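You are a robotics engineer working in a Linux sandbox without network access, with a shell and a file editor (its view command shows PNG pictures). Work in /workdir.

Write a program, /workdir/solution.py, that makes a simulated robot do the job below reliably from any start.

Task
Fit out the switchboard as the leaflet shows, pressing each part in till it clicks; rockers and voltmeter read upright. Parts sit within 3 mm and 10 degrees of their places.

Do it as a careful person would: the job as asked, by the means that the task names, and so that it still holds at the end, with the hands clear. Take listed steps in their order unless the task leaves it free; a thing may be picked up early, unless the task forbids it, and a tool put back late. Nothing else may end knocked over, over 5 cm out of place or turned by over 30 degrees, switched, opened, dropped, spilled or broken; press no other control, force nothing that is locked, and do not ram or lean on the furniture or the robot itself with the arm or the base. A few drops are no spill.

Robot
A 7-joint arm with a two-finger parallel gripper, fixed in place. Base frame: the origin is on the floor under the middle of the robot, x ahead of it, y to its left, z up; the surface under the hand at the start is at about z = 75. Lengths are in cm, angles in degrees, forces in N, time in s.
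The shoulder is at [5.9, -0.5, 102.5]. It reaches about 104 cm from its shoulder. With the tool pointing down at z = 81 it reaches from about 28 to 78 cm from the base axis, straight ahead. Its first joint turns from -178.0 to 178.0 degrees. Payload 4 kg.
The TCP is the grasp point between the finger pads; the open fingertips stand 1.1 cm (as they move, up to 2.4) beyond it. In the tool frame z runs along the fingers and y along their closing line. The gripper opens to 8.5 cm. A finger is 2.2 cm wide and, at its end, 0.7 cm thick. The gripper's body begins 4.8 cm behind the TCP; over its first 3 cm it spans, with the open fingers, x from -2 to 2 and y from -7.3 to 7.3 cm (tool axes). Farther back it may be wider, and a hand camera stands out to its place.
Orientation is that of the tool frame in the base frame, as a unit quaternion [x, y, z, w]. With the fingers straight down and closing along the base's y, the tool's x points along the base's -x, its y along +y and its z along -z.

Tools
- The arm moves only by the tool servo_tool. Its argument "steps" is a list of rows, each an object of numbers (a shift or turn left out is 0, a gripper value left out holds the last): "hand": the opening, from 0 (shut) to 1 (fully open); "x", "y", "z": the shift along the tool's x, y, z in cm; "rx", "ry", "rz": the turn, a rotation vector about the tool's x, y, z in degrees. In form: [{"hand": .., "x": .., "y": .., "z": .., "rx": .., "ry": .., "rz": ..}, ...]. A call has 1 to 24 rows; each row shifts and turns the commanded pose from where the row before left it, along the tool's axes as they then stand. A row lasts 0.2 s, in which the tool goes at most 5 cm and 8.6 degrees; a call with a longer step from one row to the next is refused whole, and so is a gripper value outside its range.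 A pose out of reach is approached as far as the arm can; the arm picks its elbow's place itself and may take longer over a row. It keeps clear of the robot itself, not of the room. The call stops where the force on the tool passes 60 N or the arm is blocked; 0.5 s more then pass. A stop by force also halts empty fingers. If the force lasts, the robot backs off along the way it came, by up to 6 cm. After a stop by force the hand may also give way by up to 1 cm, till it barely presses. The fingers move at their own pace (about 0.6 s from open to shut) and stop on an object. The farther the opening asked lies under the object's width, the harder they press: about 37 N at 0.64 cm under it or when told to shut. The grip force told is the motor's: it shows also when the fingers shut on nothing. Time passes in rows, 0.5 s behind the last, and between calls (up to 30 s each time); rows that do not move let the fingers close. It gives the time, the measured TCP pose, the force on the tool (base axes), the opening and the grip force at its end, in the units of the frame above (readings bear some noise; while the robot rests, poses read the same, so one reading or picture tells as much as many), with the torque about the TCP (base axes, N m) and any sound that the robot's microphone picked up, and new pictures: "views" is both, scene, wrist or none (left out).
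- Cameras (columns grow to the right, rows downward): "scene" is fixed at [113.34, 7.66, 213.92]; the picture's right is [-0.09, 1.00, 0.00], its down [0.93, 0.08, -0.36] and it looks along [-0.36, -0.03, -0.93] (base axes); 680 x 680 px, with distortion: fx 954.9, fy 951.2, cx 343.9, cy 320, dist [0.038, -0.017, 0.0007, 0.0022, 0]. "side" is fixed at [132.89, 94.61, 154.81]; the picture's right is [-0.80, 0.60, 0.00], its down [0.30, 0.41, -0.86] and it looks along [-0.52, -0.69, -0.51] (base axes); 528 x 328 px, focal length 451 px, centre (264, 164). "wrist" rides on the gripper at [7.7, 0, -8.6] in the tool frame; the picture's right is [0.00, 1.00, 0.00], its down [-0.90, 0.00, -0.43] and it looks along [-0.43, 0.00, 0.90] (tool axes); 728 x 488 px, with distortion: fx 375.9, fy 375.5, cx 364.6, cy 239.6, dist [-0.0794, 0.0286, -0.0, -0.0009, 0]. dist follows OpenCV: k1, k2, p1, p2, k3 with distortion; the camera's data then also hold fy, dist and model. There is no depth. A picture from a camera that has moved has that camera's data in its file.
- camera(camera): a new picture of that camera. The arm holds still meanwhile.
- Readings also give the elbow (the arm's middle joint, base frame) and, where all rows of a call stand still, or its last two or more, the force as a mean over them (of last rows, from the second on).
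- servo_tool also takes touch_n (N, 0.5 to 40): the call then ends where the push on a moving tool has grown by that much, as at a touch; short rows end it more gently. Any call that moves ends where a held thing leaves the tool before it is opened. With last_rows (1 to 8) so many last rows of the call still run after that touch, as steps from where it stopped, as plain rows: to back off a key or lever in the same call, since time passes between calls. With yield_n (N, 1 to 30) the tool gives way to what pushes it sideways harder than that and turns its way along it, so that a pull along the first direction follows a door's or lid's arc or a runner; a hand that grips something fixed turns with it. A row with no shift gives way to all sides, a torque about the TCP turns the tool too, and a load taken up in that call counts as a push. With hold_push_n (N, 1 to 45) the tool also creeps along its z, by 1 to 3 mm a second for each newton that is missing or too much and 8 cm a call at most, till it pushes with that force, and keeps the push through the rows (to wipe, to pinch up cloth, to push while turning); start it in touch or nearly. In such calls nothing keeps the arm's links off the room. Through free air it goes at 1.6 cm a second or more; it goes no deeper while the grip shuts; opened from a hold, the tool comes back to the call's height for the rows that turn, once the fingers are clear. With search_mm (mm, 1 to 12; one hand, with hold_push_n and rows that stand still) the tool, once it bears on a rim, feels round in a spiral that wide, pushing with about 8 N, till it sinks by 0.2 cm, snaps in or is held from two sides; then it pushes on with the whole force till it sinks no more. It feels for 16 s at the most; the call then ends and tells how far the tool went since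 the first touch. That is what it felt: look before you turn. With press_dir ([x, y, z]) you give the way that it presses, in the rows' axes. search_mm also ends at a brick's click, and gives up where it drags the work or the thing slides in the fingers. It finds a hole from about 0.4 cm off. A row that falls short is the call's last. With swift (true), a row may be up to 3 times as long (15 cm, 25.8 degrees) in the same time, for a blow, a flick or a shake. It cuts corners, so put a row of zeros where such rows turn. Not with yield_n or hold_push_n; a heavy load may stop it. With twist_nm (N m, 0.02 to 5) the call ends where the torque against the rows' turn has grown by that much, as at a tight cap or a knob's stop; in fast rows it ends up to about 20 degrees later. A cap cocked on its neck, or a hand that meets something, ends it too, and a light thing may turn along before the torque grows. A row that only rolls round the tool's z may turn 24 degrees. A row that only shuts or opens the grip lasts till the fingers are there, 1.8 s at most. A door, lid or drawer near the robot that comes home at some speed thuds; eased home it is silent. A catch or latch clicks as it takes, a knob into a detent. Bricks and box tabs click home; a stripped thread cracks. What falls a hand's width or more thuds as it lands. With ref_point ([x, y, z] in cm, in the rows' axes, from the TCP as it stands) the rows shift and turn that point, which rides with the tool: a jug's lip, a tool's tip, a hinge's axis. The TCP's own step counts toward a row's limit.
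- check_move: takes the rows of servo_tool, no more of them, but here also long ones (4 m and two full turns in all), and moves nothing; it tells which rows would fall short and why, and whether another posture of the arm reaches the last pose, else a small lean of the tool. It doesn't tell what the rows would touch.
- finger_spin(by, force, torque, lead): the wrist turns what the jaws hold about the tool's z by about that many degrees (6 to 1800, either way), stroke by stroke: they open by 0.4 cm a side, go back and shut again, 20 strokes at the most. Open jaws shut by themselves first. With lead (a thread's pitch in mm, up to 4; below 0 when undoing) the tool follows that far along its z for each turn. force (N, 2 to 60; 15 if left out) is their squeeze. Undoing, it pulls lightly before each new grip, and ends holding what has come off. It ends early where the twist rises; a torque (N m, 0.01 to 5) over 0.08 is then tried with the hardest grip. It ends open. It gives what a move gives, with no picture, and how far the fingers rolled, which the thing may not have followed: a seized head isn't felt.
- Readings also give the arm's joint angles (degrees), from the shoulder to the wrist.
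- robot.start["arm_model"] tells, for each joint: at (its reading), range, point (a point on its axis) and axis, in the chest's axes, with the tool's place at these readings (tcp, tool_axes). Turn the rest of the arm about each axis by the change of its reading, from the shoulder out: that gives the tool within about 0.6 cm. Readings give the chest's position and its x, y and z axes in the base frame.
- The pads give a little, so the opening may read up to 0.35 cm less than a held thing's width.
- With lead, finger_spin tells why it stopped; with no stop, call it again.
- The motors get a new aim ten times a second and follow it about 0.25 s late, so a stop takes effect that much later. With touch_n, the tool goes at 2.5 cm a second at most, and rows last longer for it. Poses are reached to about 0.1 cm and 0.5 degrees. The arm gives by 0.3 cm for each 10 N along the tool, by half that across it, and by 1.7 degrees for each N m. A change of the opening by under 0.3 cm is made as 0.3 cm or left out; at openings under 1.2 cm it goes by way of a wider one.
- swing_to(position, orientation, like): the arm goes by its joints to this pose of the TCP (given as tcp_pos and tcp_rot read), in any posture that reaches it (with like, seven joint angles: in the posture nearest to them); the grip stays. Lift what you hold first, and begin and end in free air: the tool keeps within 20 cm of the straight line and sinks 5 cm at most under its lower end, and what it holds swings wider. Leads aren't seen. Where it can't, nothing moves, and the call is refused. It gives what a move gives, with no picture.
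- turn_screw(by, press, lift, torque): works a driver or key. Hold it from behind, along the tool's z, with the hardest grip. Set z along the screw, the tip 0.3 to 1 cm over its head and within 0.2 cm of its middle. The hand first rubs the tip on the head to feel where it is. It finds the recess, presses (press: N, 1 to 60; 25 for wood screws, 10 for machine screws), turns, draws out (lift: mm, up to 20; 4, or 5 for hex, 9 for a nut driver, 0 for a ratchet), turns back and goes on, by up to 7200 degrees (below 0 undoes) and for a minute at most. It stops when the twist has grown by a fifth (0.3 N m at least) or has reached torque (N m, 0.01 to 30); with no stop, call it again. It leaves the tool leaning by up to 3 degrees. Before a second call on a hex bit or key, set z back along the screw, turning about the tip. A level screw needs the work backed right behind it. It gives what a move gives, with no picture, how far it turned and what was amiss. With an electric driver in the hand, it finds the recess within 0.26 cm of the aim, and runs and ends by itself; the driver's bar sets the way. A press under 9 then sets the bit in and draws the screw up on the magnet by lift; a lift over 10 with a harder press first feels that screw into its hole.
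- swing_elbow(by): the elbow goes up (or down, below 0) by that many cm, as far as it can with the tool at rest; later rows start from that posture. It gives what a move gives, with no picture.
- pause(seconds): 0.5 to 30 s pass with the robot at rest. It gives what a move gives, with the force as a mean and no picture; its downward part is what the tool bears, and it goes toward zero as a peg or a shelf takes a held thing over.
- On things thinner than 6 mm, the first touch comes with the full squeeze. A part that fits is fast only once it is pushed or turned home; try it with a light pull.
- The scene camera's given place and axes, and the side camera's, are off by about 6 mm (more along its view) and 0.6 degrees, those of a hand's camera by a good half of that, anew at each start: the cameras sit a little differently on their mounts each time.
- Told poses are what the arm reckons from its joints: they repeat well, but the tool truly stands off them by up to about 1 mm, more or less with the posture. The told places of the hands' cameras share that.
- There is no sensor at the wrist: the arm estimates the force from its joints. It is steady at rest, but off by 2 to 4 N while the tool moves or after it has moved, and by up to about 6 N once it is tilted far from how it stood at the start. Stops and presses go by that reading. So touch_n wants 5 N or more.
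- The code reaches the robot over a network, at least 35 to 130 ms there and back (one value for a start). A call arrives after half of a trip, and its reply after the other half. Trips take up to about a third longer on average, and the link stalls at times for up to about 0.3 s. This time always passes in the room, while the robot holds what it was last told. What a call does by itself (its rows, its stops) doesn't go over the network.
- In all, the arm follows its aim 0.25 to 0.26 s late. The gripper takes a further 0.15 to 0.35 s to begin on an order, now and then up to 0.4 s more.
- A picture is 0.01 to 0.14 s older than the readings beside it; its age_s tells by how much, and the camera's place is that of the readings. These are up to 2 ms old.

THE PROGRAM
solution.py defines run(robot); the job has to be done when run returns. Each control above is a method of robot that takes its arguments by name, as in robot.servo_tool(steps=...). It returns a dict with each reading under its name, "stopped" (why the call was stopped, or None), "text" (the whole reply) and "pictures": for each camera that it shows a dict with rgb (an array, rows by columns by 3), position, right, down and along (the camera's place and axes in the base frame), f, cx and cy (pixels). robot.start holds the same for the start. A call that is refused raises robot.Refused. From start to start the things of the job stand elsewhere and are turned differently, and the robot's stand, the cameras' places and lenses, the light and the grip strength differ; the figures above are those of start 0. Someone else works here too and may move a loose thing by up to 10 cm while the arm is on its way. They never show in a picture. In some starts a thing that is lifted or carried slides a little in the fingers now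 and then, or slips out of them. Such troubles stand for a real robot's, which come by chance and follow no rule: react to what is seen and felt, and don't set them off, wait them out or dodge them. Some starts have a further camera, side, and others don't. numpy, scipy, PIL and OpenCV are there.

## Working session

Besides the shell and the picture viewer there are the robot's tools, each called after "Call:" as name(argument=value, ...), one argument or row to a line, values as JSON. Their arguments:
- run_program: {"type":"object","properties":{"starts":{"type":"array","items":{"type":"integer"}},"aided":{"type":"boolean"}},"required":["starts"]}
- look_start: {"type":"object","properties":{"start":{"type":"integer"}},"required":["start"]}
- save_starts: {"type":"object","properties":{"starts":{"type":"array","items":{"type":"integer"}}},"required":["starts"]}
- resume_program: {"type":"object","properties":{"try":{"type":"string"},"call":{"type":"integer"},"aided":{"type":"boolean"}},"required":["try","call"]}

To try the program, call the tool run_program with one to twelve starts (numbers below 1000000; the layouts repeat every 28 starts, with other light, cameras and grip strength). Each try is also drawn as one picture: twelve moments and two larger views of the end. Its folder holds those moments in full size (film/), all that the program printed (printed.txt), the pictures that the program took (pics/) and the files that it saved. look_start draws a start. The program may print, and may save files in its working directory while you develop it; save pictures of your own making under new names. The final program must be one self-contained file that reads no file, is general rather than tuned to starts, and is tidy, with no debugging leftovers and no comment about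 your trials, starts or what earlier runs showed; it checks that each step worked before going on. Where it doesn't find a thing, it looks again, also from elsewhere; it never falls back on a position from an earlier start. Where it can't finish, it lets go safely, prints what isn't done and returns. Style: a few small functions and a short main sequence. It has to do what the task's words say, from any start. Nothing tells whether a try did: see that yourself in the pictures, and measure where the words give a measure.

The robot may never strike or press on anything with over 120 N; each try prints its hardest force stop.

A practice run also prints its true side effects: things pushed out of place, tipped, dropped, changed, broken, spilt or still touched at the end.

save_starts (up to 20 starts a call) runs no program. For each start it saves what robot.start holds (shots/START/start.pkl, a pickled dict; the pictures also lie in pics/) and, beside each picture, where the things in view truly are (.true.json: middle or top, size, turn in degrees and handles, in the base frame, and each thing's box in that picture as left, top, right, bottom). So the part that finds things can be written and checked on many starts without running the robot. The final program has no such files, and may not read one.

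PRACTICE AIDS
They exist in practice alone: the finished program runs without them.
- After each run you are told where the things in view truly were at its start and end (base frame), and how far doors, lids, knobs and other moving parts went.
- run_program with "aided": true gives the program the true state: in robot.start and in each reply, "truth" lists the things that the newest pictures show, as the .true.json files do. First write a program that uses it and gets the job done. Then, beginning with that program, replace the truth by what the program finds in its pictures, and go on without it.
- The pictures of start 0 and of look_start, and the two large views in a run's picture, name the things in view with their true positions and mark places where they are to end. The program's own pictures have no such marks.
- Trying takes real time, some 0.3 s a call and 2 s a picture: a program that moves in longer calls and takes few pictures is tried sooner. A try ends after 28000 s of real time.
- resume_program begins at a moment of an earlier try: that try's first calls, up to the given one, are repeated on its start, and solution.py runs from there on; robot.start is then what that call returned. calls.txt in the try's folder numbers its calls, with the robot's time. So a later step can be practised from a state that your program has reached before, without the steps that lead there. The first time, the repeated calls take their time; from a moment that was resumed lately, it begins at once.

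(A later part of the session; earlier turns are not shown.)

```bash
cd /workdir; ls; wc -l src/*.py; cat mk.sh; cat src/a_head.py src/b_parts.py src/c_see.py
```

```text
__pycache__
dev
geo.py
mk.sh
mont.py
pics
runs
shots
solution.py
src
start0
v
   84 src/a_head.py
  108 src/b_parts.py
  210 src/c_see.py
  296 src/d_find.py
   91 src/e_body.py
  113 src/f_bench.py
  209 src/g_plan.py
  111 src/h_arm.py
  270 src/i_job.py
 1492 total
#!/bin/sh
# dev build: sources + logging tail;  "final": sources only, without the note() hooks
cd /workdir
if [ "$1" = final ]; then cat src/*.py | grep -v '^ *note(' > solution.py; else cat src/*.py dev/tail.py $2 > solution.py; fi
python3 -m py_compile solution.py && wc -l solution.py
"""Fit out the pontoon switchboard as its leaflet shows.

Each part is found by fitting its shape to hand-camera pictures, stood up on a
free spot of the mat if it lies, set over its place and pressed in till it clicks.
Lengths are in cm and angles in degrees; a pose is a 4 x 4 matrix in the base frame.
"""
import itertools
import math
import re
from collections import namedtuple
from contextlib import suppress
from dataclasses import dataclass, field
from functools import lru_cache

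import cv2
import numpy as np
from numpy.linalg import inv, norm
from scipy.spatial.transform import Rotation

# ---------------------------------------------------------------- geometry

X, Y, Z = np.eye(3)


def unit(v):
    return np.asarray(v, float) / norm(v)


def turn(axis, degrees):
    return cv2.Rodrigues(math.radians(degrees) * np.asarray(axis, float))[0]


def pose(place=(0, 0, 0), axes=np.eye(3)):
    T = np.eye(4)
    T[:3, :3], T[:3, 3] = axes, place
    return T


def apply(T, points):
    return np.asarray(points, float) @ T[:3, :3].T + T[:3, 3]


def shifted(T, by):
    return pose(T[:3, 3] + by, T[:3, :3])


def twisted(T, twist):
    """T moved by a shift and a rotation vector (radians) about its own origin."""
    return pose(T[:3, 3] + twist[:3], cv2.Rodrigues(twist[3:])[0] @ T[:3, :3])


def rotation_vector(R):
    return Rotation.from_matrix(R).as_rotvec(degrees=True)


def angle(a, b):
    return math.degrees(math.acos(np.clip(unit(a) @ unit(b), -1, 1)))


def heading(v):
    return math.degrees(math.atan2(v[1], v[0]))


def wrap(degrees):
    return (degrees + 180) % 360 - 180


def facing(direction):
    """The shortest turn that takes the z axis to this direction."""
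    return turn(unit(np.cross(Z, direction) + 1e-9 * X), angle(Z, direction))


def slab(width, length, *heights, at=(0, 0)):
    """Corners of a rectangle at each of the heights."""
    return np.array([(at[0] + a * width / 2, at[1] + b * length / 2, z)
                     for z in heights for a in (-1, 1) for b in (-1, 1)], float)


def disc(diameter, *heights, at=(0, 0)):
    """Points on a circle at each of the heights."""
    a = np.linspace(0, 2 * np.pi, 32, endpoint=False)
    return np.vstack([np.c_[at[0] + diameter / 2 * np.cos(a), at[1] + diameter / 2 * np.sin(a), 0 * a + z]
                      for z in heights])


# ---------------------------------------------------------------- the things of the job

TABLE, BOARD_TOP, HOLDER_TOP, PANEL = 75.0, 75.9, 77.35, 79.0
PITCH, ROCKER_ROW, BREAKER_ROW, ROUND_ROW = 4.4, 0.4, -6.4, 6.8    # places on the panel; its +y reads as up
LEAFLET_LEAN = turn(X, 63)
BUTTON = np.array([0, 0.55, 1.87])    # the dark button on a breaker

# A shape is a list of convex pieces, each a paint (None if it hardly shows) and its corners.
CASE = ([("light", np.vstack([disc(2, 0, at=(x, y)) for x in (-11.5, 11.5) for y in (-9.5, 9.5)]))]
        + [("dark", disc(2.96, 0.001, at=(x, ROUND_ROW))) for x in (-5, 5)]
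        + [("dark", slab(2.12, 3.67, 0.001, at=(k * PITCH, ROCKER_ROW))) for k in range(-2, 3)]
        + [("dark", slab(0.76, 2.06, 0.001, at=(k * PITCH, BREAKER_ROW))) for k in range(-2, 3)])
LEAFLET = [("white", slab(42, 29.7, 0, 0.01, at=(0, 14.85)) @ LEAFLET_LEAN.T)]


# A way to take a part: the line the fingers close along, the width there, the points that the pads
# can bear on, and whether it will do to press the part in.
Grip = namedtuple("Grip", "axis width zone firm")


@dataclass(eq=False)
class Part:
    """A part's own origin lies where it comes to bear, and its z points out of its seat."""
    name: str
    kind: str
    pieces: list
    grips: list
    lying: list              # the directions in it that can point up while it lies on its side
    seat: tuple              # on the panel
    spins: tuple             # the turns about its z in which it may be seated
    where: np.ndarray = None
    readable: bool = True    # False while it is not known which way up it reads
    seated: bool = False
    setbacks: int = 0

    @property
    def corners(self):
        return np.vstack([corners for _, corners in self.pieces])

    @property
    def middle(self):
        return (self.corners.min(0) + self.corners.max(0)) / 2

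    @property
    def centre(self):
        return apply(self.where, self.middle)

    @property
    def head(self):
        """The pieces that still show when it stands in a hole."""
        return [(paint, np.maximum(c, [-99, -99, 0])) for paint, c in self.pieces if c[:, 2].max() > 0]


def face(low, high):
    """Points spread evenly between two corners."""
    return np.array(list(itertools.product(*[np.unique(np.linspace(a, b, 7)) for a, b in zip(low, high)])))


def tipped(tilt, spins):
    return [turn(Z, spin) @ turn(Y, tilt) @ Z for spin in spins]


def round_part(name, pieces, lying, seat, spins):
    corners = np.vstack([c for _, c in pieces])
    low, (radius, _, top) = corners[:, 2].min(), corners.max(0)
    rim = face((0, -0.2, 0.1), (0, 0.2, top - 0.05))
    grips = [Grip(turn(Z, a) @ X, 2 * radius, rim @ turn(Z, a).T, True) for a in range(0, 180, 15)]
    grips.append(Grip(Z, top - low, face((-0.9, -0.9, 0), (0.9, 0.9, 0)) + (top + low) / 2 * Z, False))
    return Part(name, name, pieces, grips, tipped(lying, range(0, 360, 15)), seat, spins)


def rocker(colour, slot):
    paddle = np.vstack([slab(2.25, 3.95, 0.34), slab(2.25, 0, 1.05, at=(0, -1.97)), slab(2.25, 0.7, 1.5, at=(0, 1.62))])
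    pieces = [("black", slab(2.1, 3.56, -1.78, 0)), (colour, slab(2.5, 4.36, 0, 0.34)), (colour, paddle)]
    grips = [Grip(X, 2.4, face((0, -1, 0.3), (0, 1, 1.25)), True),
             Grip(Y, 4.3, face((-1.05, 0, 0), (1.05, 0, 0.9)), True),
             Grip(Z, 3.2, face((-1, -0.4, -0.15), (1, 1.7, -0.15)), False)]
    return Part(f"{colour} rocker", "rocker", pieces, grips, tipped(82, (0, 180)), (slot * PITCH, ROCKER_ROW, 0), (0,))


def breaker(colour, slot):
    grips = [Grip(X, 0.7, face((0, -0.95, 0.5), (0, 0.95, 1.8)), True), Grip(Y, 2.0, face((-0.3, 0, 0.5), (0.3, 0, 1.8)), True)]
    pieces = [*[("metal", slab(0.1, 0.55, -1.45, -0.85, at=(0, y))) for y in (-0.47, 0.47)],
              ("dark", BUTTON + disc(0.42, 0)), (colour, slab(0.7, 2, -0.85, 1.85))]
    return Part(f"{colour} breaker", "breaker", pieces, grips, tipped(90, (0, 180)), (slot * PITCH, BREAKER_ROW, 0), (0, 180))


def cover():
    grips = [Grip(Y, 3.8, face((x - 1, 0, 1), (x + 1, 0, 2.7)), x == 0) for x in (0, -2, 2, -4, 4)]
    pieces = [(None, np.vstack([slab(23.3, 3.8, 0, 2.8), slab(8, 3.8, 0, 2.8)])), ("smoke", slab(23.3, 3.8, 2.81))]
    return Part("cover", "cover", pieces, grips, [], (0, BREAKER_ROW, 0), (0, 180))


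def leaflet_parts():
    """The parts in the leaflet's order, each with its place."""
    any_spin, body = tuple(range(0, 360, 15)), ("black", disc(2.86, -1.76, 0))
    dial = [body, ("metal", disc(3.7, 0, 1.2)), ("white", disc(3.5, 1.21))]
    return [round_part("voltmeter", dial, 76, (-5, ROUND_ROW, 0), (0,)),
            round_part("outlet", [body, ("black", disc(3.68, 0, 1.2))], 76, (5, ROUND_ROW, 0), any_spin),
            round_part("cap", [("red", disc(2.05, -0.85, 0)), ("red", disc(3.28, 0, 1.02))], 54, (5, ROUND_ROW, 1.2), any_spin),
            *[rocker(colour, k - 2) for k, colour in enumerate(["green", "white", "blue", "red", "yellow"])],
            *[breaker(colour, k - 2) for k, colour in enumerate(["orange", "orange", "red", "red", "blue"])],
            cover()]


def one_of(kind):
    return next(part for part in leaflet_parts() if part.kind == kind)
# ---------------------------------------------------------------- pictures

MAT = np.array([0.46, 0.574, 0.614])    # the mat's colour in a balanced picture


def ramp(value, level, width):
    return np.clip((value - level) / width + 0.5, 0, 1)


def colour_left(warmth):
    """The share of the bare wood's or mat's colour that each pixel has."""
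    wood = warmth[(warmth > 0.36) & (warmth < 0.6)]
    return warmth / np.where(warmth > 0, np.median(wood) if wood.size > 2000 else 0.45, -0.25)


def paint_map(rgb, glare, paint):
    """How much each pixel of a balanced picture looks like this paint, from 0 to 1."""
    r, g, b = cv2.split(rgb)
    top, low = np.maximum(np.maximum(r, g), b), np.minimum(np.minimum(r, g), b)
    scale = top + 0.02
    saturation, warmth = (top - low) / scale, (r - b) / scale
    rules = {
        "green": lambda: ramp((g - np.maximum(r, b)) / scale, 0.1, 0.1),
        "blue": lambda: ramp((b - g) / scale, 0.16, 0.1),
        "red": lambda: ramp((r - g - abs(g - b)) / scale, 0.2, 0.16),
        "yellow": lambda: ramp((g - b) / scale, 0.42, 0.1) * ramp(g / scale, 0.68, 0.06),
        "orange": lambda: ramp(colour_left(warmth), 1.28, 0.5) * ramp((g - b) / (abs(r - b) + 0.02), 0.33, 0.1) * ramp(-g / scale, -0.8, 0.06),
        "black": lambda: ramp(-top - (top - low), -0.37, 0.12) * ramp(-saturation, -0.42, 0.14),
        "white": lambda: ramp(-abs(warmth - 0.06), -0.17, 0.08) * ramp(-saturation, -0.25, 0.08) * ramp(top, 0.42, 0.1),
        "mat": lambda: ramp(-abs(warmth + 0.25), -0.07, 0.05) * ramp(-abs((b - g) / scale - 0.06), -0.07, 0.04),
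        "wood": lambda: ramp(-abs(warmth - 0.39), -0.19, 0.06) * ramp(g / scale, 0.66, 0.04) * ramp(top, 0.42, 0.1),
        "clear": lambda: np.maximum(ramp(-abs(colour_left(warmth) - 0.6), -0.24, 0.16) * ramp(top, 0.32, 0.1), glare),
        "smoke": lambda: -2.5 * np.log(scale) - 2 * colour_left(warmth),
        "dark": lambda: -2.5 * np.log(scale),
        "light": lambda: 2.5 * np.log(r + 0.02),
    }
    return rules["white" if paint == "metal" else paint]().astype(np.float32)


class View:
    """A colour-balanced picture with its camera."""

    def __init__(self, picture, mount=np.eye(4)):
        axes = np.column_stack([picture["right"], picture["down"], picture["along"]])
        self.told = pose(picture["position"], Rotation.from_matrix(axes).as_matrix())
        self.camera = self.told @ mount
        self.K = np.array([[picture["f"], 0, picture["cx"]], [0, picture.get("fy", picture["f"]), picture["cy"]], [0, 0, 1]])
        self.distortion = np.array(picture.get("dist", [0] * 5), float)
        rgb = cv2.GaussianBlur(np.asarray(picture["rgb"], np.float32), (0, 0), 0.7)
        r, g, b = rgb[::3, ::3].reshape(-1, 3).T
        mat = (g > 1.12 * r) & (b > 1.05 * r) & (b < 1.25 * g) & (r > 35)
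        seen = np.median([r[mat], g[mat], b[mat]], axis=1) if mat.mean() > 0.02 else 230 * MAT
        self.rgb = (rgb * MAT / seen).astype(np.float32)
        self.glare = ramp(rgb.min(2), 235, 20)
        self.free = np.ones(rgb.shape[:2], np.float32)    # 0 where the hand hides the view
        self.maps = {}

    @property
    def eye(self):
        return self.camera[:3, 3]

    def paint(self, paint):
        if paint not in self.maps:
            self.maps[paint] = paint_map(self.rgb, self.glare, paint)
        return self.maps[paint]

    def project(self, points):
        local = (np.asarray(points, float) - self.eye) @ self.camera[:3, :3]
        depth = np.maximum(local[..., 2], 0.1)
        x, y = np.clip(local[..., 0] / depth, -2.5, 2.5), np.clip(local[..., 1] / depth, -2.5, 2.5)
        k1, k2, p1, p2, k3 = self.distortion
        r2 = x * x + y * y
        gain = 1 + r2 * (k1 + r2 * (k2 + r2 * k3))
        u = x * gain + 2 * p1 * x * y + p2 * (r2 + 2 * x * x)
        v = y * gain + 2 * p2 * x * y + p1 * (r2 + 2 * y * y)
        return np.stack([self.K[0, 0] * u + self.K[0, 2], self.K[1, 1] * v + self.K[1, 2]], -1)

    def point_at(self, pixel, height):
        """Where the pixel's ray meets a level plane."""
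        x, y = cv2.undistortPoints(np.array([[pixel]], float), self.K, self.distortion).ravel()
        ray = self.camera[:3, :3] @ [x, y, 1]
        return self.eye + ray * (height - self.eye[2]) / min(ray[2], -0.05)

    def cover(self, image, corners, value, margin=0):
        """Fill the part of `image` that a convex body covers."""
        hull = cv2.convexHull(self.project(corners).round().astype(np.int32))
        cv2.fillConvexPoly(image, hull, value)
        if margin:
            cv2.polylines(image, [hull], True, value, 2 * margin)

    def shown(self, paint, points):
        """How much of the paint shows at these points in space."""
        return sample(self.paint(paint) * self.free, self.project(points))


def grid(frame, width, length, step):
    """Points on the x-y plane of a frame: rows along its y, columns along its x."""
    x, y = np.meshgrid(*[np.arange(step / 2 - side / 2, side / 2, step) for side in (width, length)])
    return apply(frame, np.stack([x, y, 0 * x], -1))


def sample(image, pixels):
    pixels = np.asarray(pixels, np.float32)
    values = cv2.remap(image, pixels if pixels.ndim == 3 else pixels[None], None, cv2.INTER_LINEAR)
    return values if pixels.ndim == 3 else values[0]


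# ---------------------------------------------------------------- fitting shapes to pictures

ANY_WAY = np.eye(6)
UPRIGHT = ANY_WAY[:, [0, 1, 2, 5]]
ON_TABLE = ANY_WAY[:, [0, 1, 5]]


def back_to_front(pieces, eye_height):
    """The pieces of a shape are convex and stacked along its z."""
    return sorted(pieces, key=lambda p: -max(p[1][:, 2].min() - eye_height, eye_height - p[1][:, 2].max()))


def within(polygon, points):
    sides, offsets = np.roll(polygon, -1, 0) - polygon, points[:, None] - polygon
    return (sides[:, 0] * offsets[..., 1] - sides[:, 1] * offsets[..., 0] >= 0).all(1)


def outline(view, pieces, T):
    """For each piece: its paint, points where its outline shows, their pixels and outward normals."""
    def flat(points):
        return (points[:, :2] - view.eye[:2]) / np.maximum(view.eye[2] - points[:, 2:], 0.5)

    eye_height, layers = apply(inv(T), view.eye)[2], []
    for paint, corners in back_to_front(pieces, eye_height):
        if np.ptp(corners[:, 2]) > 0 or eye_height > corners[0, 2]:
            corners = apply(T, corners)
            layers.append((paint, corners[cv2.convexHull(flat(corners).astype(np.float32), returnPoints=False).ravel()]))
    for index, (paint, ring) in enumerate(layers):
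        if paint is None or (paint == "metal" and T[2, 2] > 0.7):    # upright chrome mirrors the table
            continue
        sides = np.roll(ring, -1, 0) - ring
        lengths = norm(sides, axis=1) + 1e-9
        ends = np.cumsum(lengths)
        steps = np.arange(0.1, ends[-1], 0.2)
        side = np.searchsorted(ends, steps)
        along = sides[side] / lengths[side, None]
        points = ring[side] + along * (steps - ends[side] + lengths[side])[:, None]
        tangent = flat(points + 0.01 * along) - flat(points)
        beyond = flat(points) + 0.004 * tangent[:, ::-1] * [1, -1] / (norm(tangent, axis=1, keepdims=True) + 1e-12)
        shows = np.ones(len(points), bool)
        for other, (other_paint, other_ring) in enumerate(layers):
            if other > index or (other < index and other_paint == paint):
                shows &= ~within(flat(other_ring), beyond)
        pixels = view.project(points)
        tangent = view.project(points + 0.01 * along) - pixels
        normals = tangent[:, ::-1] * [-1, 1] / (norm(tangent, axis=1, keepdims=True) + 1e-12)
        shows &= np.minimum(sample(view.free, pixels + 3 * normals), sample(view.free, pixels - 3 * normals)) > 0.9
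        if shows.any():
            yield paint, points[shows], pixels[shows], normals[shows]


def nearest_edges(view, paint, pixels, normals, reach):
    """How far along each normal the paint ends in the picture (NaN where it does not)."""
    steps = np.arange(-reach - 2.5, reach + 2.6, 0.5)
    line = pixels[:, None] + steps[:, None] * normals[:, None]
    colour, amount = sample(view.rgb, line), sample(view.paint(paint), line)
    slope = norm(colour[:, 6:-4] - colour[:, 4:-6], axis=2)
    drop = np.clip(amount[:, :-10] - amount[:, 10:], 0, 1) * (sample(view.free, line[:, 5:-5]) > 0.9)
    strength = slope * drop
    best = (strength * (1 - 0.5 * (steps[5:-5] / reach) ** 2)).argmax(1).clip(1, len(steps) - 12)
    rows = np.arange(len(best))
    before, peak, after = (strength[rows, best + k] for k in (-1, 0, 1))
    fraction = np.clip(0.5 * (before - after) / np.minimum(before - 2 * peak + after, -1e-9), -2, 2)
    found = (drop[rows, best] > 0.15) & (slope[rows, best] > 0.012)
    return np.where(found, steps[5:-5][best] + 0.5 * fraction, np.nan)


def edge_equations(view, pieces, T, reach):
    """Outline points, how their pixels move outward as they shift, and how far out their edges lie."""
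    rows = [(np.zeros((0, 3)), np.zeros((0, 3)), np.zeros(0))]
    for paint, points, pixels, normals in outline(view, pieces, T):
        gains = np.stack([((view.project(points + 0.01 * e) - pixels) * normals).sum(1) / 0.01 for e in (X, Y, Z)], 1)
        rows.append((points, gains, nearest_edges(view, paint, pixels, normals, reach)))
    return [np.concatenate(column) for column in zip(*rows)]


def twist_rows(points, gains, centre):
    return np.hstack([gains, np.cross(points - centre, gains)])


def robust_solve(A, b, scale, damping):
    A, b = A[np.isfinite(b)], b[np.isfinite(b)]
    x = np.zeros(A.shape[1])
    for spread in (3 * scale, 1.5 * scale, scale, scale):
        weighted = A.T / (1 + ((b - A @ x) / spread) ** 2) ** 2
        x = np.linalg.solve(weighted @ A + damping * np.eye(len(x)), weighted @ b)
    return x


def refine(views, pieces, T, freedom=ANY_WAY, reaches=(9, 7, 5, 4, 3, 2)):
    """Move the shape, within its freedom, till its outline lies on the pictures' edges."""
    for reach in reaches:
        points, gains, offsets = map(np.concatenate, zip(*[edge_equations(v, pieces, T, reach) for v in views]))
        A = twist_rows(points, gains, T[:3, 3]) @ freedom
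        T = twisted(T, freedom @ robust_solve(A, offsets, reach / 3, 30.0 * reach))
    return T


def support(views, pieces, T, reach=3):
    """The share of the shape's outline that the pictures bear out."""
    offsets = np.concatenate([edge_equations(view, pieces, T, reach)[2] for view in views])
    return np.nansum(np.exp(-(2 * offsets / reach) ** 2)) / (len(offsets) + 5)
```

```bash
cd /workdir; cat src/d_find.py src/e_body.py src/f_bench.py
```

```text
# ---------------------------------------------------------------- finding things

HALF_TURN = pose(axes=turn(Z, 180))
NEEDLE = 225    # where the voltmeter's needle rests when the dial reads upright
CASE_STENCIL = [(-1, slab(29, 25, 0)), (1, slab(25, 21, 0))] + [(-4, corners) for _, corners in CASE[1:]]
LEAFLET_STENCIL = [(-2, slab(50, 6, 0, at=(0, 1))), (1, slab(42, 4, 0, at=(0, 2)))]
HOLDER_STENCIL = [(1, slab(22, 3.4, 0))] + [(-3, slab(0.8, 2, 0, at=(k * PITCH, 0))) for k in range(-2, 3)]
COVER_STENCIL = [(-0.7, slab(27, 7.4, 0)), (1, slab(23.3, 4, 0))]

Fit = namedtuple("Fit", "score pose")


def best(fits):
    return max(fits, key=lambda fit: fit.score, default=Fit(0, None))


def best_fit(views, pieces, guesses, freedom, reaches=(7, 5, 4, 3, 2)):
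    """The guess that the pictures bear out best once it is refined."""
    return best(Fit(support(views, pieces, T), T) for T in (refine(views, pieces, T, freedom, reaches) for T in guesses))


def peaks(chart, points, count, apart):
    """The highest values of a chart, and their points in space."""
    radius = round(apart / norm(points[0, 1] - points[0, 0]))
    for _ in range(count):
        _, value, _, cell = cv2.minMaxLoc(chart)
        yield value, points[cell[::-1]]
        cv2.circle(chart, cell, radius, -1e9, -1)


def matches(chart, points, stencil, yaws, count):
    """Level poses, best first, where a stencil of weighted areas takes in the most of a chart."""
    step, found, kept = norm(points[0, 1] - points[0, 0]), [], []
    reach = math.ceil(norm(stencil[0][1], axis=1).max() / step)
    for yaw in yaws:
        kernel = np.zeros((2 * reach + 1,) * 2, np.float32)
        for weight, corners in stencil:
            cells = (corners @ turn(Z, yaw).T)[:, :2] / step + reach
            cv2.fillConvexPoly(kernel, cv2.convexHull(cells.round().astype(np.int32)), weight)
        scores = cv2.filter2D(chart, -1, kernel, borderType=cv2.BORDER_CONSTANT)
        found += [Fit(score, pose(point, turn(Z, yaw))) for score, point in peaks(scores, points, count, 4)]
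    for score, T in sorted(found, key=lambda fit: -fit.score):
        if score > 0 and len(kept) < count and all(norm(T[:3, 3] - other[:3, 3]) > 4 for other in kept):
            kept.append(T)
    return kept


def find_case(view, shape=CASE):
    points = grid(pose(view.point_at(view.K[:2, 2], PANEL)), 130, 130, 0.4)
    guesses = matches(view.shown("white", points), points, CASE_STENCIL, range(0, 360, 4), 2)
    return best_fit([view], shape, guesses + [T @ HALF_TURN for T in guesses], ON_TABLE)


def calibrate(views, case):
    """The case's pose and the camera's offset from its told place that fit pictures from several sides."""
    mount = inv(views[0].told) @ views[0].camera
    for reach in (20, 16, 12, 8, 5, 3, 2):
        rows, offsets = [], []
        for view in views:
            points, gains, offset = edge_equations(view, CASE, case, reach)
            axes = view.camera[:3, :3]
            rows.append(np.hstack([twist_rows(points, gains, case[:3, 3]) @ ON_TABLE,
                                   -twist_rows((points - view.eye) @ axes, gains @ axes, 0)]))
            offsets.append(offset)
        change = robust_solve(np.vstack(rows), np.concatenate(offsets), reach / 3, 30)
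        case, mount = twisted(case, ON_TABLE @ change[:3]), mount @ twisted(np.eye(4), change[3:])
        for view in views:
            view.camera = view.told @ mount
    return case, mount


def find_leaflet(view, case):
    """It stands between the robot and the case, and faces the case."""
    points = grid(pose([*0.7 * case[:2, 3], TABLE + 0.2]), 90, 90, 0.4)
    yaws = heading(case[:3, 3]) + 90 + np.arange(-45, 46, 3)
    return best_fit([view], LEAFLET, matches(view.shown("white", points), points, LEAFLET_STENCIL, yaws, 2), ON_TABLE)


def find_boards(view, case):
    """The pose and size of the top of each wooden board."""
    points = grid(pose([*case[:2, 3], BOARD_TOP]), 110, 110, 0.25)
    wood = cv2.morphologyEx((view.shown("wood", points) > 0.5).astype(np.uint8), cv2.MORPH_OPEN, np.ones((3, 3)))
    for contour in cv2.findContours(wood, cv2.RETR_EXTERNAL, cv2.CHAIN_APPROX_SIMPLE)[0]:
        if cv2.contourArea(contour) * 0.25 ** 2 > 150:
            middle, sides, yaw = cv2.minAreaRect(points[contour[:, 0, 1], contour[:, 0, 0], :2].astype(np.float32))
            yield pose([*middle, BOARD_TOP], turn(Z, yaw)), np.array(sides)


def find_holder(view, boards):
    """The ridge along the middle of a board in which the breakers stand in a row."""
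    fits = []
    for board, _ in boards:
        points = grid(pose([*board[:2, 3], HOLDER_TOP + 1]), 28, 28, 0.2)
        chart = view.shown("wood", points) - view.shown("orange", points)
        for T in matches(chart, points, HOLDER_STENCIL, heading(board[:3, 0]) + np.array([0, 90]), 1):
            slots = view.shown("wood", apply(T, [(k * PITCH, 0, 0) for k in range(-2, 3)]))
            fits.append(Fit(-slots.mean() - 0.1 * norm(T[:2, 3] - board[:2, 3]), shifted(T, -Z)))
    return best(fits).pose


def find_spots(view, bench):
    """Level places on the mat and the boards: x, y, z and the distance from the leaflet or the table's edge."""
    points = grid(pose([*SHOULDER[:2], TABLE]), 190, 190, 1)
    low, high = bench.floor(points, -3), bench.floor(points, 3)
    table = ((view.shown("mat", points) > 0.5) | (high > TABLE)).astype(np.uint8)
    inland = cv2.distanceTransform(cv2.morphologyEx(table, cv2.MORPH_CLOSE, np.ones((9, 9))), cv2.DIST_L2, 5)
    level = (low == high) & (high < PANEL) & (inland > 7)
    return np.dstack([points[..., :2], high, inland])[::4, ::4][level[::4, ::4]]


@lru_cache(maxsize=None)
def looks(kind):
    """A part's turns, and how it looks from afar in each: 6 cm square, its head's paint and its black apart."""
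    part, spins = one_of(kind), range(0, 360, 24) if kind in ("rocker", "breaker") else [0]
    heights = np.linspace(1, -1, 64 if len(spins) > 1 else 160)
    turns = [facing(turn(Z, 137.5 * k) @ [math.sqrt(1 - z * z), 0, z]) @ turn(Z, spin)
             for k, z in enumerate(heights) for spin in spins]
    middle, images = part.pieces[-1][1].mean(0), []
    for R in turns:
        image = np.zeros((144, 144, 3), np.uint8)
        for paint, corners in back_to_front(part.pieces[-1:] if kind == "breaker" else part.pieces, 1000 * R[2, 2]):
            cells = (((corners - middle) @ R.T)[:, :2] * 24 + 71.5).round().astype(np.int32)
            cv2.fillConvexPoly(image, cv2.convexHull(cells), (0, 255, 0) if paint == "black" else (255, 0, 0))
        images.append(cv2.resize(image, (36, 36), interpolation=cv2.INTER_AREA)[..., :2].transpose(2, 0, 1).ravel())
    return np.array(turns), np.array(images, np.float32), middle


def attitudes(view, part, spot, floor):
    """A few unlike poses in which the part would look as the picture does at the spot."""
    turns, images, middle = looks(part.kind)
    frame = pose(spot, facing(unit(view.eye - spot)))
    points = grid(frame, 9, 9, 1 / 6)
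    seen = sample(view.free, view.project(points))
    paints = np.stack([2 * view.shown(paint, points) - seen for paint in (part.pieces[-1][0], "black")])
    scores = np.lib.stride_tricks.sliding_window_view(paints, (2, 36, 36)).reshape(19 * 19, -1) @ images.T
    telling = (1, 2) if part.kind in ("rocker", "breaker") else (2,)
    ranked, kept = np.argsort(-scores.max(0)), []
    upright = ranked[turns[ranked, :, 2] @ frame[2, :3] > 0.94]
    for k in [upright[0], *ranked[:60]]:
        R = frame[:3, :3] @ turns[k]
        if len(kept) < 6 and all(max(angle(R[:, i], T[:3, i]) for i in telling) > 30 for T in kept):
            row, column = divmod(scores[:, k].argmax(), 19)
            T = pose(apply(frame, [(column - 9) / 6, (row - 9) / 6, 0]) - R @ middle, R)
            ray = view.eye - T[:3, 3]
            kept.append(shifted(T, ray * (floor - apply(T, part.corners)[:, 2].min()) / ray[2]))
    return kept


def likeness(views, part, T):
    """The support for a pose; the ends of the long cover count as much as its sides."""
    whole = support(views, part.pieces, T)
    return (whole + support(views, part.pieces + [(None, slab(21, 7, 0, 2.9))], T)) / 2 if part.kind == "cover" else whole


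def settle(bench, views, part, T, reaches=(9, 7, 5, 4, 3, 2)):
    """The part's pose refined from T. It has to rest on something, and on the flat it does so squarely."""
    if T[2, 2] > 0.9999 and bench.in_hole(part, T):
        fit = best_fit(views, part.head, [T], ANY_WAY[:, :2], reaches)
        return Fit(fit.score + 0.4 * bench.in_holder(T[:3, 3]), fit.pose)
    T = refine(views, part.pieces, T, ANY_WAY, reaches)
    up = T[:3, :3] @ max([Z, -Z] + part.lying, key=lambda up: T[2, :3] @ up)
    fits = [Fit(0, T)]
    if angle(up, Z) < 20:
        pivot = pose(apply(T, part.pieces[-1][1].mean(0)))
        square, ray = pivot @ pose(axes=facing(up).T) @ inv(pivot) @ T, np.mean([view.eye for view in views], 0) - T[:3, 3]
        rises = bench.landings(part, square)
        fits = [Fit(-0.2 * (len(rises) == 1 or angle(up, Z) < 5), T)]
        fits += [Fit(0.1, refine(views, part.pieces, shifted(square, rise * ray / ray[2]), ON_TABLE, reaches[-3:])) for rise in rises]
    return best(Fit(bonus + 0.04 * T[2, 2] + likeness(views, part, T) - bench.unrest(part, T), T) for bonus, T in fits)


def cover_sightings(bench, views, part, points, allowed):
    seen = sum(sample(view.free, view.project(points)) for view in views)
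    chart = allowed * sum(view.shown("clear", points) for view in views) / np.maximum(seen, 1)
    for T in matches(chart, points, COVER_STENCIL, range(0, 180, 4), 2):
        leanings = [T @ pose([x, 0, -0.7], turn(X, roll)) @ pose([0, 0, -1.4]) for roll in (0, -16, 16) for x in (0, -1.2, 1.2)]
        yield best(settle(bench, views, part, guess, (12, 9, 6, 4, 3, 2)) for guess in leanings)


def top_colour(views, T):
    top = apply(T, face((-0.2, -0.9, 1.85), (0.2, 0.2, 1.85)))
    r, g, b = np.median(np.vstack([sample(view.rgb, view.project(top)) for view in views]), axis=0)
    return "blue" if b > r else "red" if g - b < 0.3 * (r - b) else "orange"


def holder_sightings(bench, views, part):
    """Fits of the breakers of this colour that stand in the holder, each found by its button."""
    for slot in (bench.holder @ pose([k * PITCH, 0, 0]) for k in range(-2, 3)):
        showing = [view for view in views if in_sight([view], slot[:3, 3])]
        if not showing:
            continue
        points = grid(slot @ pose(BUTTON[2] * Z), 2.4, 3.2, 0.05)
        specks = [cv2.morphologyEx(view.shown("dark", points), cv2.MORPH_TOPHAT, np.ones((13, 13))) for view in showing]
        guesses = [pose(button, slot[:3, :3]) @ spin @ pose(-BUTTON) for spin in (np.eye(4), HALF_TURN)
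                   for depth, button in peaks(cv2.blur(np.min(specks, 0), (7, 7)), points, 2, 0.3) if depth > 0.35]
        fit = best(settle(bench, showing, part, T, (3, 2, 2)) for T in guesses if norm(T[:3, 3] - slot[:3, 3]) < 1)
        if fit.score and top_colour(showing, fit.pose) == part.pieces[-1][0]:
            yield fit


def twins(part):
    """The half turns after which a part looks much the same."""
    middle = pose(part.pieces[-1][1].mean(0) * Z)
    axes = {"rocker": [Z], "breaker": [X, Y, Z], "cap": [X]}.get(part.kind, [])
    return [middle @ pose(axes=turn(axis, 180)) @ inv(middle) for axis in axes]


def sightings(bench, views, part, centre, size, on_case=False):
    """Fits of whatever looks like the part within a square round the centre."""
    view, size = views[0], size + 24 * (part.kind == "cover")
    points = grid(pose([*centre[:2], (PANEL if on_case else BOARD_TOP) + 1.7]), size, size, 0.25)
    allowed = bench.unexplained(view, points, on_case)
    if on_case:
        yield settle(bench, views, part, bench.seat(part), (4, 3, 2))
    if part.kind == "cover":
        yield from cover_sightings(bench, views, part, points, allowed)
        return
    if part.kind == "breaker" and bench.holder is not None:
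        yield from holder_sightings(bench, views, part)
    for paint in ["white", "black"] if part.kind == "voltmeter" else [part.pieces[-1][0]]:
        chart = view.shown(paint, points) * allowed
        chart = cv2.blur(chart, (4, 4) if part.kind == "breaker" else (7, 7)) - 1.3 * cv2.blur(chart, (45, 45))
        for share, spot in peaks(chart, points, 9 if paint == "black" else 5, 2.8):
            if share < 0.15:
                break
            if part.kind == "breaker" and bench.in_holder(spot):
                continue
            fit = best(settle(bench, views, part, T) for T in attitudes(view, part, spot, bench.floor(spot[None], 0)[0]))
            yield best([fit] + [settle(bench, views, part, fit.pose @ twin, (5, 4, 3, 2)) for twin in twins(part)])


def in_sight(views, point):
    return all(sample(view.free, view.project(point + slab(3, 3, 0))).min() > 0.9 for view in views)


def update_parts(bench, views, centre, size, wanted=None, on_case=False):
    """Check the loose parts in sight and search for those that are missing, no two in one place.

    Returns the parts that were seen.
    """
    claims, seen = [], []
    for part in bench.parts:
        if not views or part.seated or not (part is wanted or part.where is None or in_sight(views, part.centre)):
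            continue
        fits = [] if part.where is None else [settle(bench, views, part, part.where, (5, 4, 3, 2))]
        if best(fits).score < 0.6 or (part is wanted and part.kind != "breaker"):
            fits += sightings(bench, views, part, centre, size, on_case and part is wanted)
        for score, T in fits:
            middle = apply(T, part.middle)
            stayed = part.where is not None and norm(middle - part.centre) < 1.5
            plain = any(in_sight([view], middle) for view in views) and Room(bench.leaflet_blocks(), 0).clearance(middle[None]) > 1.2
            if plain and score > (0.4 if stayed else 0.5 if part is wanted else 0.55):
                claims.append((score + 0.1 * stayed, part, T))
    for _, part, T in sorted(claims, key=lambda claim: -claim[0]):
        if part not in seen and all(norm(apply(T, part.middle) - other.centre) > 2.3 for other in seen):
            part.where = T
            seen.append(part)
    for other in bench.others(None):
        if not other.seated and other not in seen and any(norm(other.centre - part.centre) < 2.3 for part in seen):
            other.where = None
    return seen


def needle_turn(views, T):
    """How far the voltmeter's dial is turned from T, by its red needle; None if that does not show."""
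    turns, radii = np.arange(0, 360, 2), np.linspace(0.5, 1.25, 8)
    rays = np.array([[turn(Z, NEEDLE + a) @ [r, 0, 1.23] for r in radii] for a in turns])
    colour = np.mean([sample(view.rgb, view.project(apply(T, rays))) for view in views], axis=(0, 2))
    redness = colour[:, 0] - colour[:, 1]
    redness -= np.median(redness)
    reddest = turns[redness.argmax()]
    return reddest if redness.max() > max(0.015, 2 * redness[abs(wrap(turns - reddest)) > 30].max()) else None


def lettering_turn(views, T):
    """0 or 180: a rocker's name stands just below its middle, with a blank above; None if that does not show."""
    ink = np.zeros(2)
    for view in views:
        bands = [view.project(grid(T @ pose([0, y, 1.27 + 0.13 * y]), 1.7, 0.6, 0.05)) for y in (-0.45, 0.45)]
        if min(sample(view.free, band).min() for band in bands) > 0.9:
            ink += [abs(np.diff(sample(view.rgb, band).mean(2), axis=1)).mean() for band in bands]
    return 180 * ink.argmax() if ink.max() > 1.6 * ink.min() + 0.002 else None


def read_way_up(views, part):
    """Turn the part's pose to the way that its face reads, if that matters and can be seen."""
    reader = {"voltmeter": needle_turn, "rocker": lettering_turn}.get(part.kind)
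    facing_us = [view for view in views if angle(view.eye - part.centre, part.where[:3, 2]) < 50]
    spin = 0 if reader is None else reader(facing_us, part.where) if facing_us else None
    part.readable = spin is not None
    if spin:
        part.where = part.where @ pose(axes=turn(Z, spin))
        if part.kind == "rocker":
            part.where = refine(views, part.pieces, part.where, UPRIGHT if part.where[2, 2] > 0.999 else ANY_WAY, (4, 3, 2))


# ---------------------------------------------------------------- the robot's body

SHOULDER = np.array([6.0, 0.0, 102.5])
UPPER_ARM, FOREARM, HAND, LONGEST = 42.08, 31.43, 30.95, 72.3
HAND_CAMERA = pose([7.7, 0, -8.6], turn(Y, -25.5))    # in the tool frame, looking along its z
FLIP = np.diag([-1.0, -1, 1])
LIMB_SKIN = disc(11, 0, 8, 16, 24, 32)[::4]


def azimuth(point):
    return heading(point - SHOULDER)


def stretch(T):
    """The distance from shoulder to wrist."""
    return norm(T[..., :3, 3] - HAND * T[..., :3, 2] - SHOULDER, axis=-1)


def joint_angles(tools):
    """The joint angles, elbow up, for a stack of the tool's poses."""
    wrist, length = tools[:, :3, 3] - HAND * tools[:, :3, 2] - SHOULDER, stretch(tools)
    elbow = np.arccos(np.clip((length ** 2 - UPPER_ARM ** 2 - FOREARM ** 2) / (2 * UPPER_ARM * FOREARM), -1, 1))
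    lift = np.arccos(wrist[:, 2] / length) - np.arctan2(FOREARM * np.sin(elbow), UPPER_ARM + FOREARM * np.cos(elbow))
    bearing = np.arctan2(wrist[:, 1], wrist[:, 0])
    forearm = Rotation.from_euler("ZY", np.c_[bearing, lift + elbow]).as_matrix()
    M = forearm.transpose(0, 2, 1) @ tools[:, :3, :3] @ FLIP
    return np.degrees(np.c_[bearing, lift, 0 * lift, elbow, -np.arctan2(M[:, 1, 2], M[:, 0, 2]),
                            np.arccos(np.clip(M[:, 2, 2], -1, 1)), -np.arctan2(M[:, 2, 1], -M[:, 2, 0])])


def within_reach(tools, slack=0):
    wrist_free = (abs(joint_angles(tools)[:, 4:] - [0, 65, 0]) < np.array([130, 46, 164]) + slack).all(1)
    return wrist_free & (24 < stretch(tools)) & (stretch(tools) < LONGEST)


def joints(tool, slack=0):
    """The joint angles for a pose of the tool; None if it is beyond the arm."""
    return joint_angles(tool[None])[0] if within_reach(tool[None], slack)[0] else None


def limbs(q):
    """The frames of the upper arm and the forearm, each with its z along the limb."""
    upper = pose(SHOULDER, turn(Z, q[0]) @ turn(Y, q[1]))
    return upper, upper @ pose(UPPER_ARM * Z, turn(Y, q[3]))


def tool_pose(q):
    return limbs(q)[1] @ pose(FOREARM * Z, turn(Z, -q[4]) @ turn(Y, q[5]) @ turn(Z, -q[6]) @ FLIP) @ pose(HAND * Z)


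def pointing_down(yaw, tilt):
    """The tool's axes with its camera toward `yaw` and raised by `tilt`."""
    return turn(Z, yaw) @ turn(Y, -tilt) @ np.diag([1.0, -1, -1])


def fingertip(gap):
    """How far the fingers end beyond the TCP."""
    return math.sqrt(5.75 ** 2 - (gap / 2 - 0.57) ** 2) - 3.3


def finger_links(gap):
    """Each link of the two fingers: its half width along the tool's x, and its outline in y and z."""
    y, z = gap / 2, fingertip(gap)
    crank = math.radians(39 - 5.4 * gap)
    knuckle = (3.76 + 3.17 * math.cos(crank), -8.35 + 3.17 * math.sin(crank))
    links = [(1.1, [(y, z), (y + 0.7, z), (y + 0.7, z - 3.75), (y, z - 3.75)]),
             (0.7, [(y + 0.7, z - 0.6), (y + 1.2, z - 1), (y + 1.5, z - 3.2), (y + 0.7, z - 3.2)]),
             (1.35, [(y + 0.7, z - 3), (y + 1.6, z - 3.1), (y + 3.1, z - 4.8), (y + 3, z - 5.6), (y + 0.2, z - 5), (y + 0.2, z - 3.8)]),
             (1.95, [(y + 0.2, z - 4), (y + 1.3, z - 4), (2, -8), (0.7, -7.6)]),
             (0.9, [(y + 3.15, z - 5), knuckle, (3, -9), (y + 1.5, z - 5)])]
    return [(half, np.array(line) * [side, 1]) for half, line in links for side in (-1, 1)]


@lru_cache(maxsize=None)
def hand_points(gap):
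    """Points on the fingers, palm, wrist and camera, in the tool frame."""
    points = [disc(7.6, -7.8, -10, -12, -14)[::3], disc(9.6, -16, -20, -25, -30, -36)[::3],
              apply(HAND_CAMERA, face((-2.4, -2.4, -3), (2.4, 2.4, 0))[::6])]
    for half, line in finger_links(gap):
        spacing = 0.45 if line[:, 1].max() > -1.5 else 1.4
        for a, b in zip(line, np.roll(line, -1, 0)):
            edge = np.linspace(a, b, math.ceil(norm(b - a) / spacing), endpoint=False)
            points += [np.c_[np.full(len(edge), x), edge] for x in (-half, 0, half)]
    return np.vstack(points)


def arm_points(q):
    upper, fore = limbs(q)
    return np.vstack([apply(upper, LIMB_SKIN + 8 * Z), apply(fore, LIMB_SKIN)])


# ---------------------------------------------------------------- what is known of the bench

def block(T, corners):
    """The box, or cylinder, round some corners: its frame's inverse, half sizes and rounding."""
    low, high = corners.min(0), corners.max(0)
    return inv(T @ pose((low + high) / 2)), (high - low) / 2, (high - low)[0] / 2 * (len(corners) > 24)


class Room:
    """Blocks on the table that the hand has to keep off."""

    def __init__(self, blocks, floor=TABLE):
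        self.frames, self.halves, self.roundings = (np.array(column) for column in zip(*blocks))
        self.floor = floor

    def clearance(self, points, limit=2.0):
        """The least distance from the points to any block or the floor, up to a limit; below 0 inside."""
        least = min(limit, points[:, 2].min() - self.floor)
        if least < 0:
            return least
        outside = abs(self.frames[:, :3, :3] @ points.T + self.frames[:, :3, 3:]) - self.halves[..., None]
        which, point = np.nonzero(outside.max(1) < least)
        rounding, (x, y, z) = self.roundings[which], outside[which, :, point].T
        x, y = x + rounding, y + rounding
        side = np.hypot(np.maximum(x, 0), np.maximum(y, 0)) + np.minimum(np.maximum(x, y), 0) - rounding
        return (np.hypot(np.maximum(side, 0), np.maximum(z, 0)) + np.minimum(np.maximum(side, z), 0)).min(initial=least)

    def hides(self, eye, points):
        """Whether a block stands between the eye and each point."""
        hidden = np.zeros(points.shape[:-1], bool)
        for frame, half in zip(self.frames, self.halves):
            start = apply(frame, eye)
            way = apply(frame, points) - start + 1e-9
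            a, b = (-half - start) / way, (half - start) / way
            hidden |= np.minimum(a, b).max(-1).clip(0) < np.maximum(a, b).min(-1).clip(None, 1)
        return hidden


@dataclass
class Bench:
    parts: list
    case: np.ndarray = None
    leaflet: np.ndarray = None
    holder: np.ndarray = None
    boards: list = field(default_factory=list)
    spots: np.ndarray = None

    def seat(self, part, spin=0):
        return self.case @ pose(part.seat, turn(Z, spin))

    def case_shape(self):
        """The case as it now looks, with the parts that are in it."""
        return CASE + [(paint, apply(inv(self.case) @ part.where, corners + 0.01 * Z))
                       for part in self.parts if part.seated for paint, corners in part.head]

    def move_case(self, case):
        for part in self.parts:
            if part.seated:
                part.where = case @ inv(self.case) @ part.where
        self.case = case

    def floor(self, points, margin):
        """The height of what lies under each point, with the boards and the case grown by a margin."""
        heights = np.full(points.shape[:-1], TABLE)
        for T, size in self.boards + [(self.case, np.array([25, 21]))]:
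            heights[(abs(apply(inv(T), points)[..., :2]) < size / 2 + margin).all(-1)] = T[2, 3]
        return heights

    def landings(self, part, T):
        """The rises by which a part in this pose might come to rest: on what is under it, or in its seat."""
        corners, seat = apply(T, part.corners), self.seat(part)[:3, 3]
        floors = {self.floor(corners, margin).max() for margin in (-1.2, 0.6)}
        in_seat = T[2, 2] > 0.99 and norm(seat[:2] - T[:2, 3]) < 1.5
        return [floor - corners[:, 2].min() for floor in floors] + [seat[2] - T[2, 3]] * bool(in_seat)

    def unrest(self, part, T):
        """A penalty for a part that would float, or sink in farther than a hole lets it."""
        corners, head = apply(T, part.corners), apply(T, part.head[-1][1])
        floating = (corners[:, 2] - self.floor(corners, 0.8)).min()
        sunk = max((np.minimum(self.floor(corners, -0.8), BOARD_TOP) - corners[:, 2]).max(),
                   (self.floor(head, -0.8) - head[:, 2]).max())
        return 0.8 * np.clip(max(floating, sunk) - 0.25, 0, 0.3)

    def in_holder(self, point):
        return self.holder is not None and (abs(apply(inv(self.holder), point)[:2]) < [11, 1.8]).all()

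    def in_hole(self, part, T):
        """Whether the part would stand in the holder, or loosely in its seat."""
        return (part.kind == "breaker" and self.in_holder(T[:3, 3])) or norm(T[:3, 3] - self.seat(part)[:3, 3]) < 0.5

    def others(self, part):
        return [other for other in self.parts if other is not part and other.where is not None]

    def leaflet_blocks(self):
        face_on = self.leaflet @ pose(axes=LEAFLET_LEAN)
        return [block(face_on, slab(44.5, 32, -3, 0.8, at=(0, 14.85))), block(self.leaflet, slab(44.5, 11, 0, 24, at=(0, 17.5)))]

    def unexplained(self, view, points, on_case):
        """Whether the view of each point is free of the leaflet, the seated parts and, unless on it, the case."""
        blocks = self.leaflet_blocks() + [block(self.case, slab(25, 21, 0, -4))] * (not on_case)
        blocks += [block(part.where, 1.1 * corners) for part in self.parts if part.seated for _, corners in part.pieces]
        return ~Room(blocks).hides(view.eye, points)

    def room(self, without=None, floor=TABLE):
        blocks = self.leaflet_blocks() + [block(self.case, slab(25.1, 21.1, 0, -9))]
        blocks += [block(self.case, slab(0.5, 3.3, 0, 0.75, at=(x, BREAKER_ROW))) for x in (-11.05, 11.05)]
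        blocks += [block(T, slab(*(size + 1), 0, -5)) for T, size in self.boards]
        if self.holder is not None:
            blocks.append(block(self.holder, slab(23, 4.8, 0, -5)))
        blocks += [block(other.where, corners) for other in self.others(without) for _, corners in other.pieces]
        return Room(blocks, floor)
```

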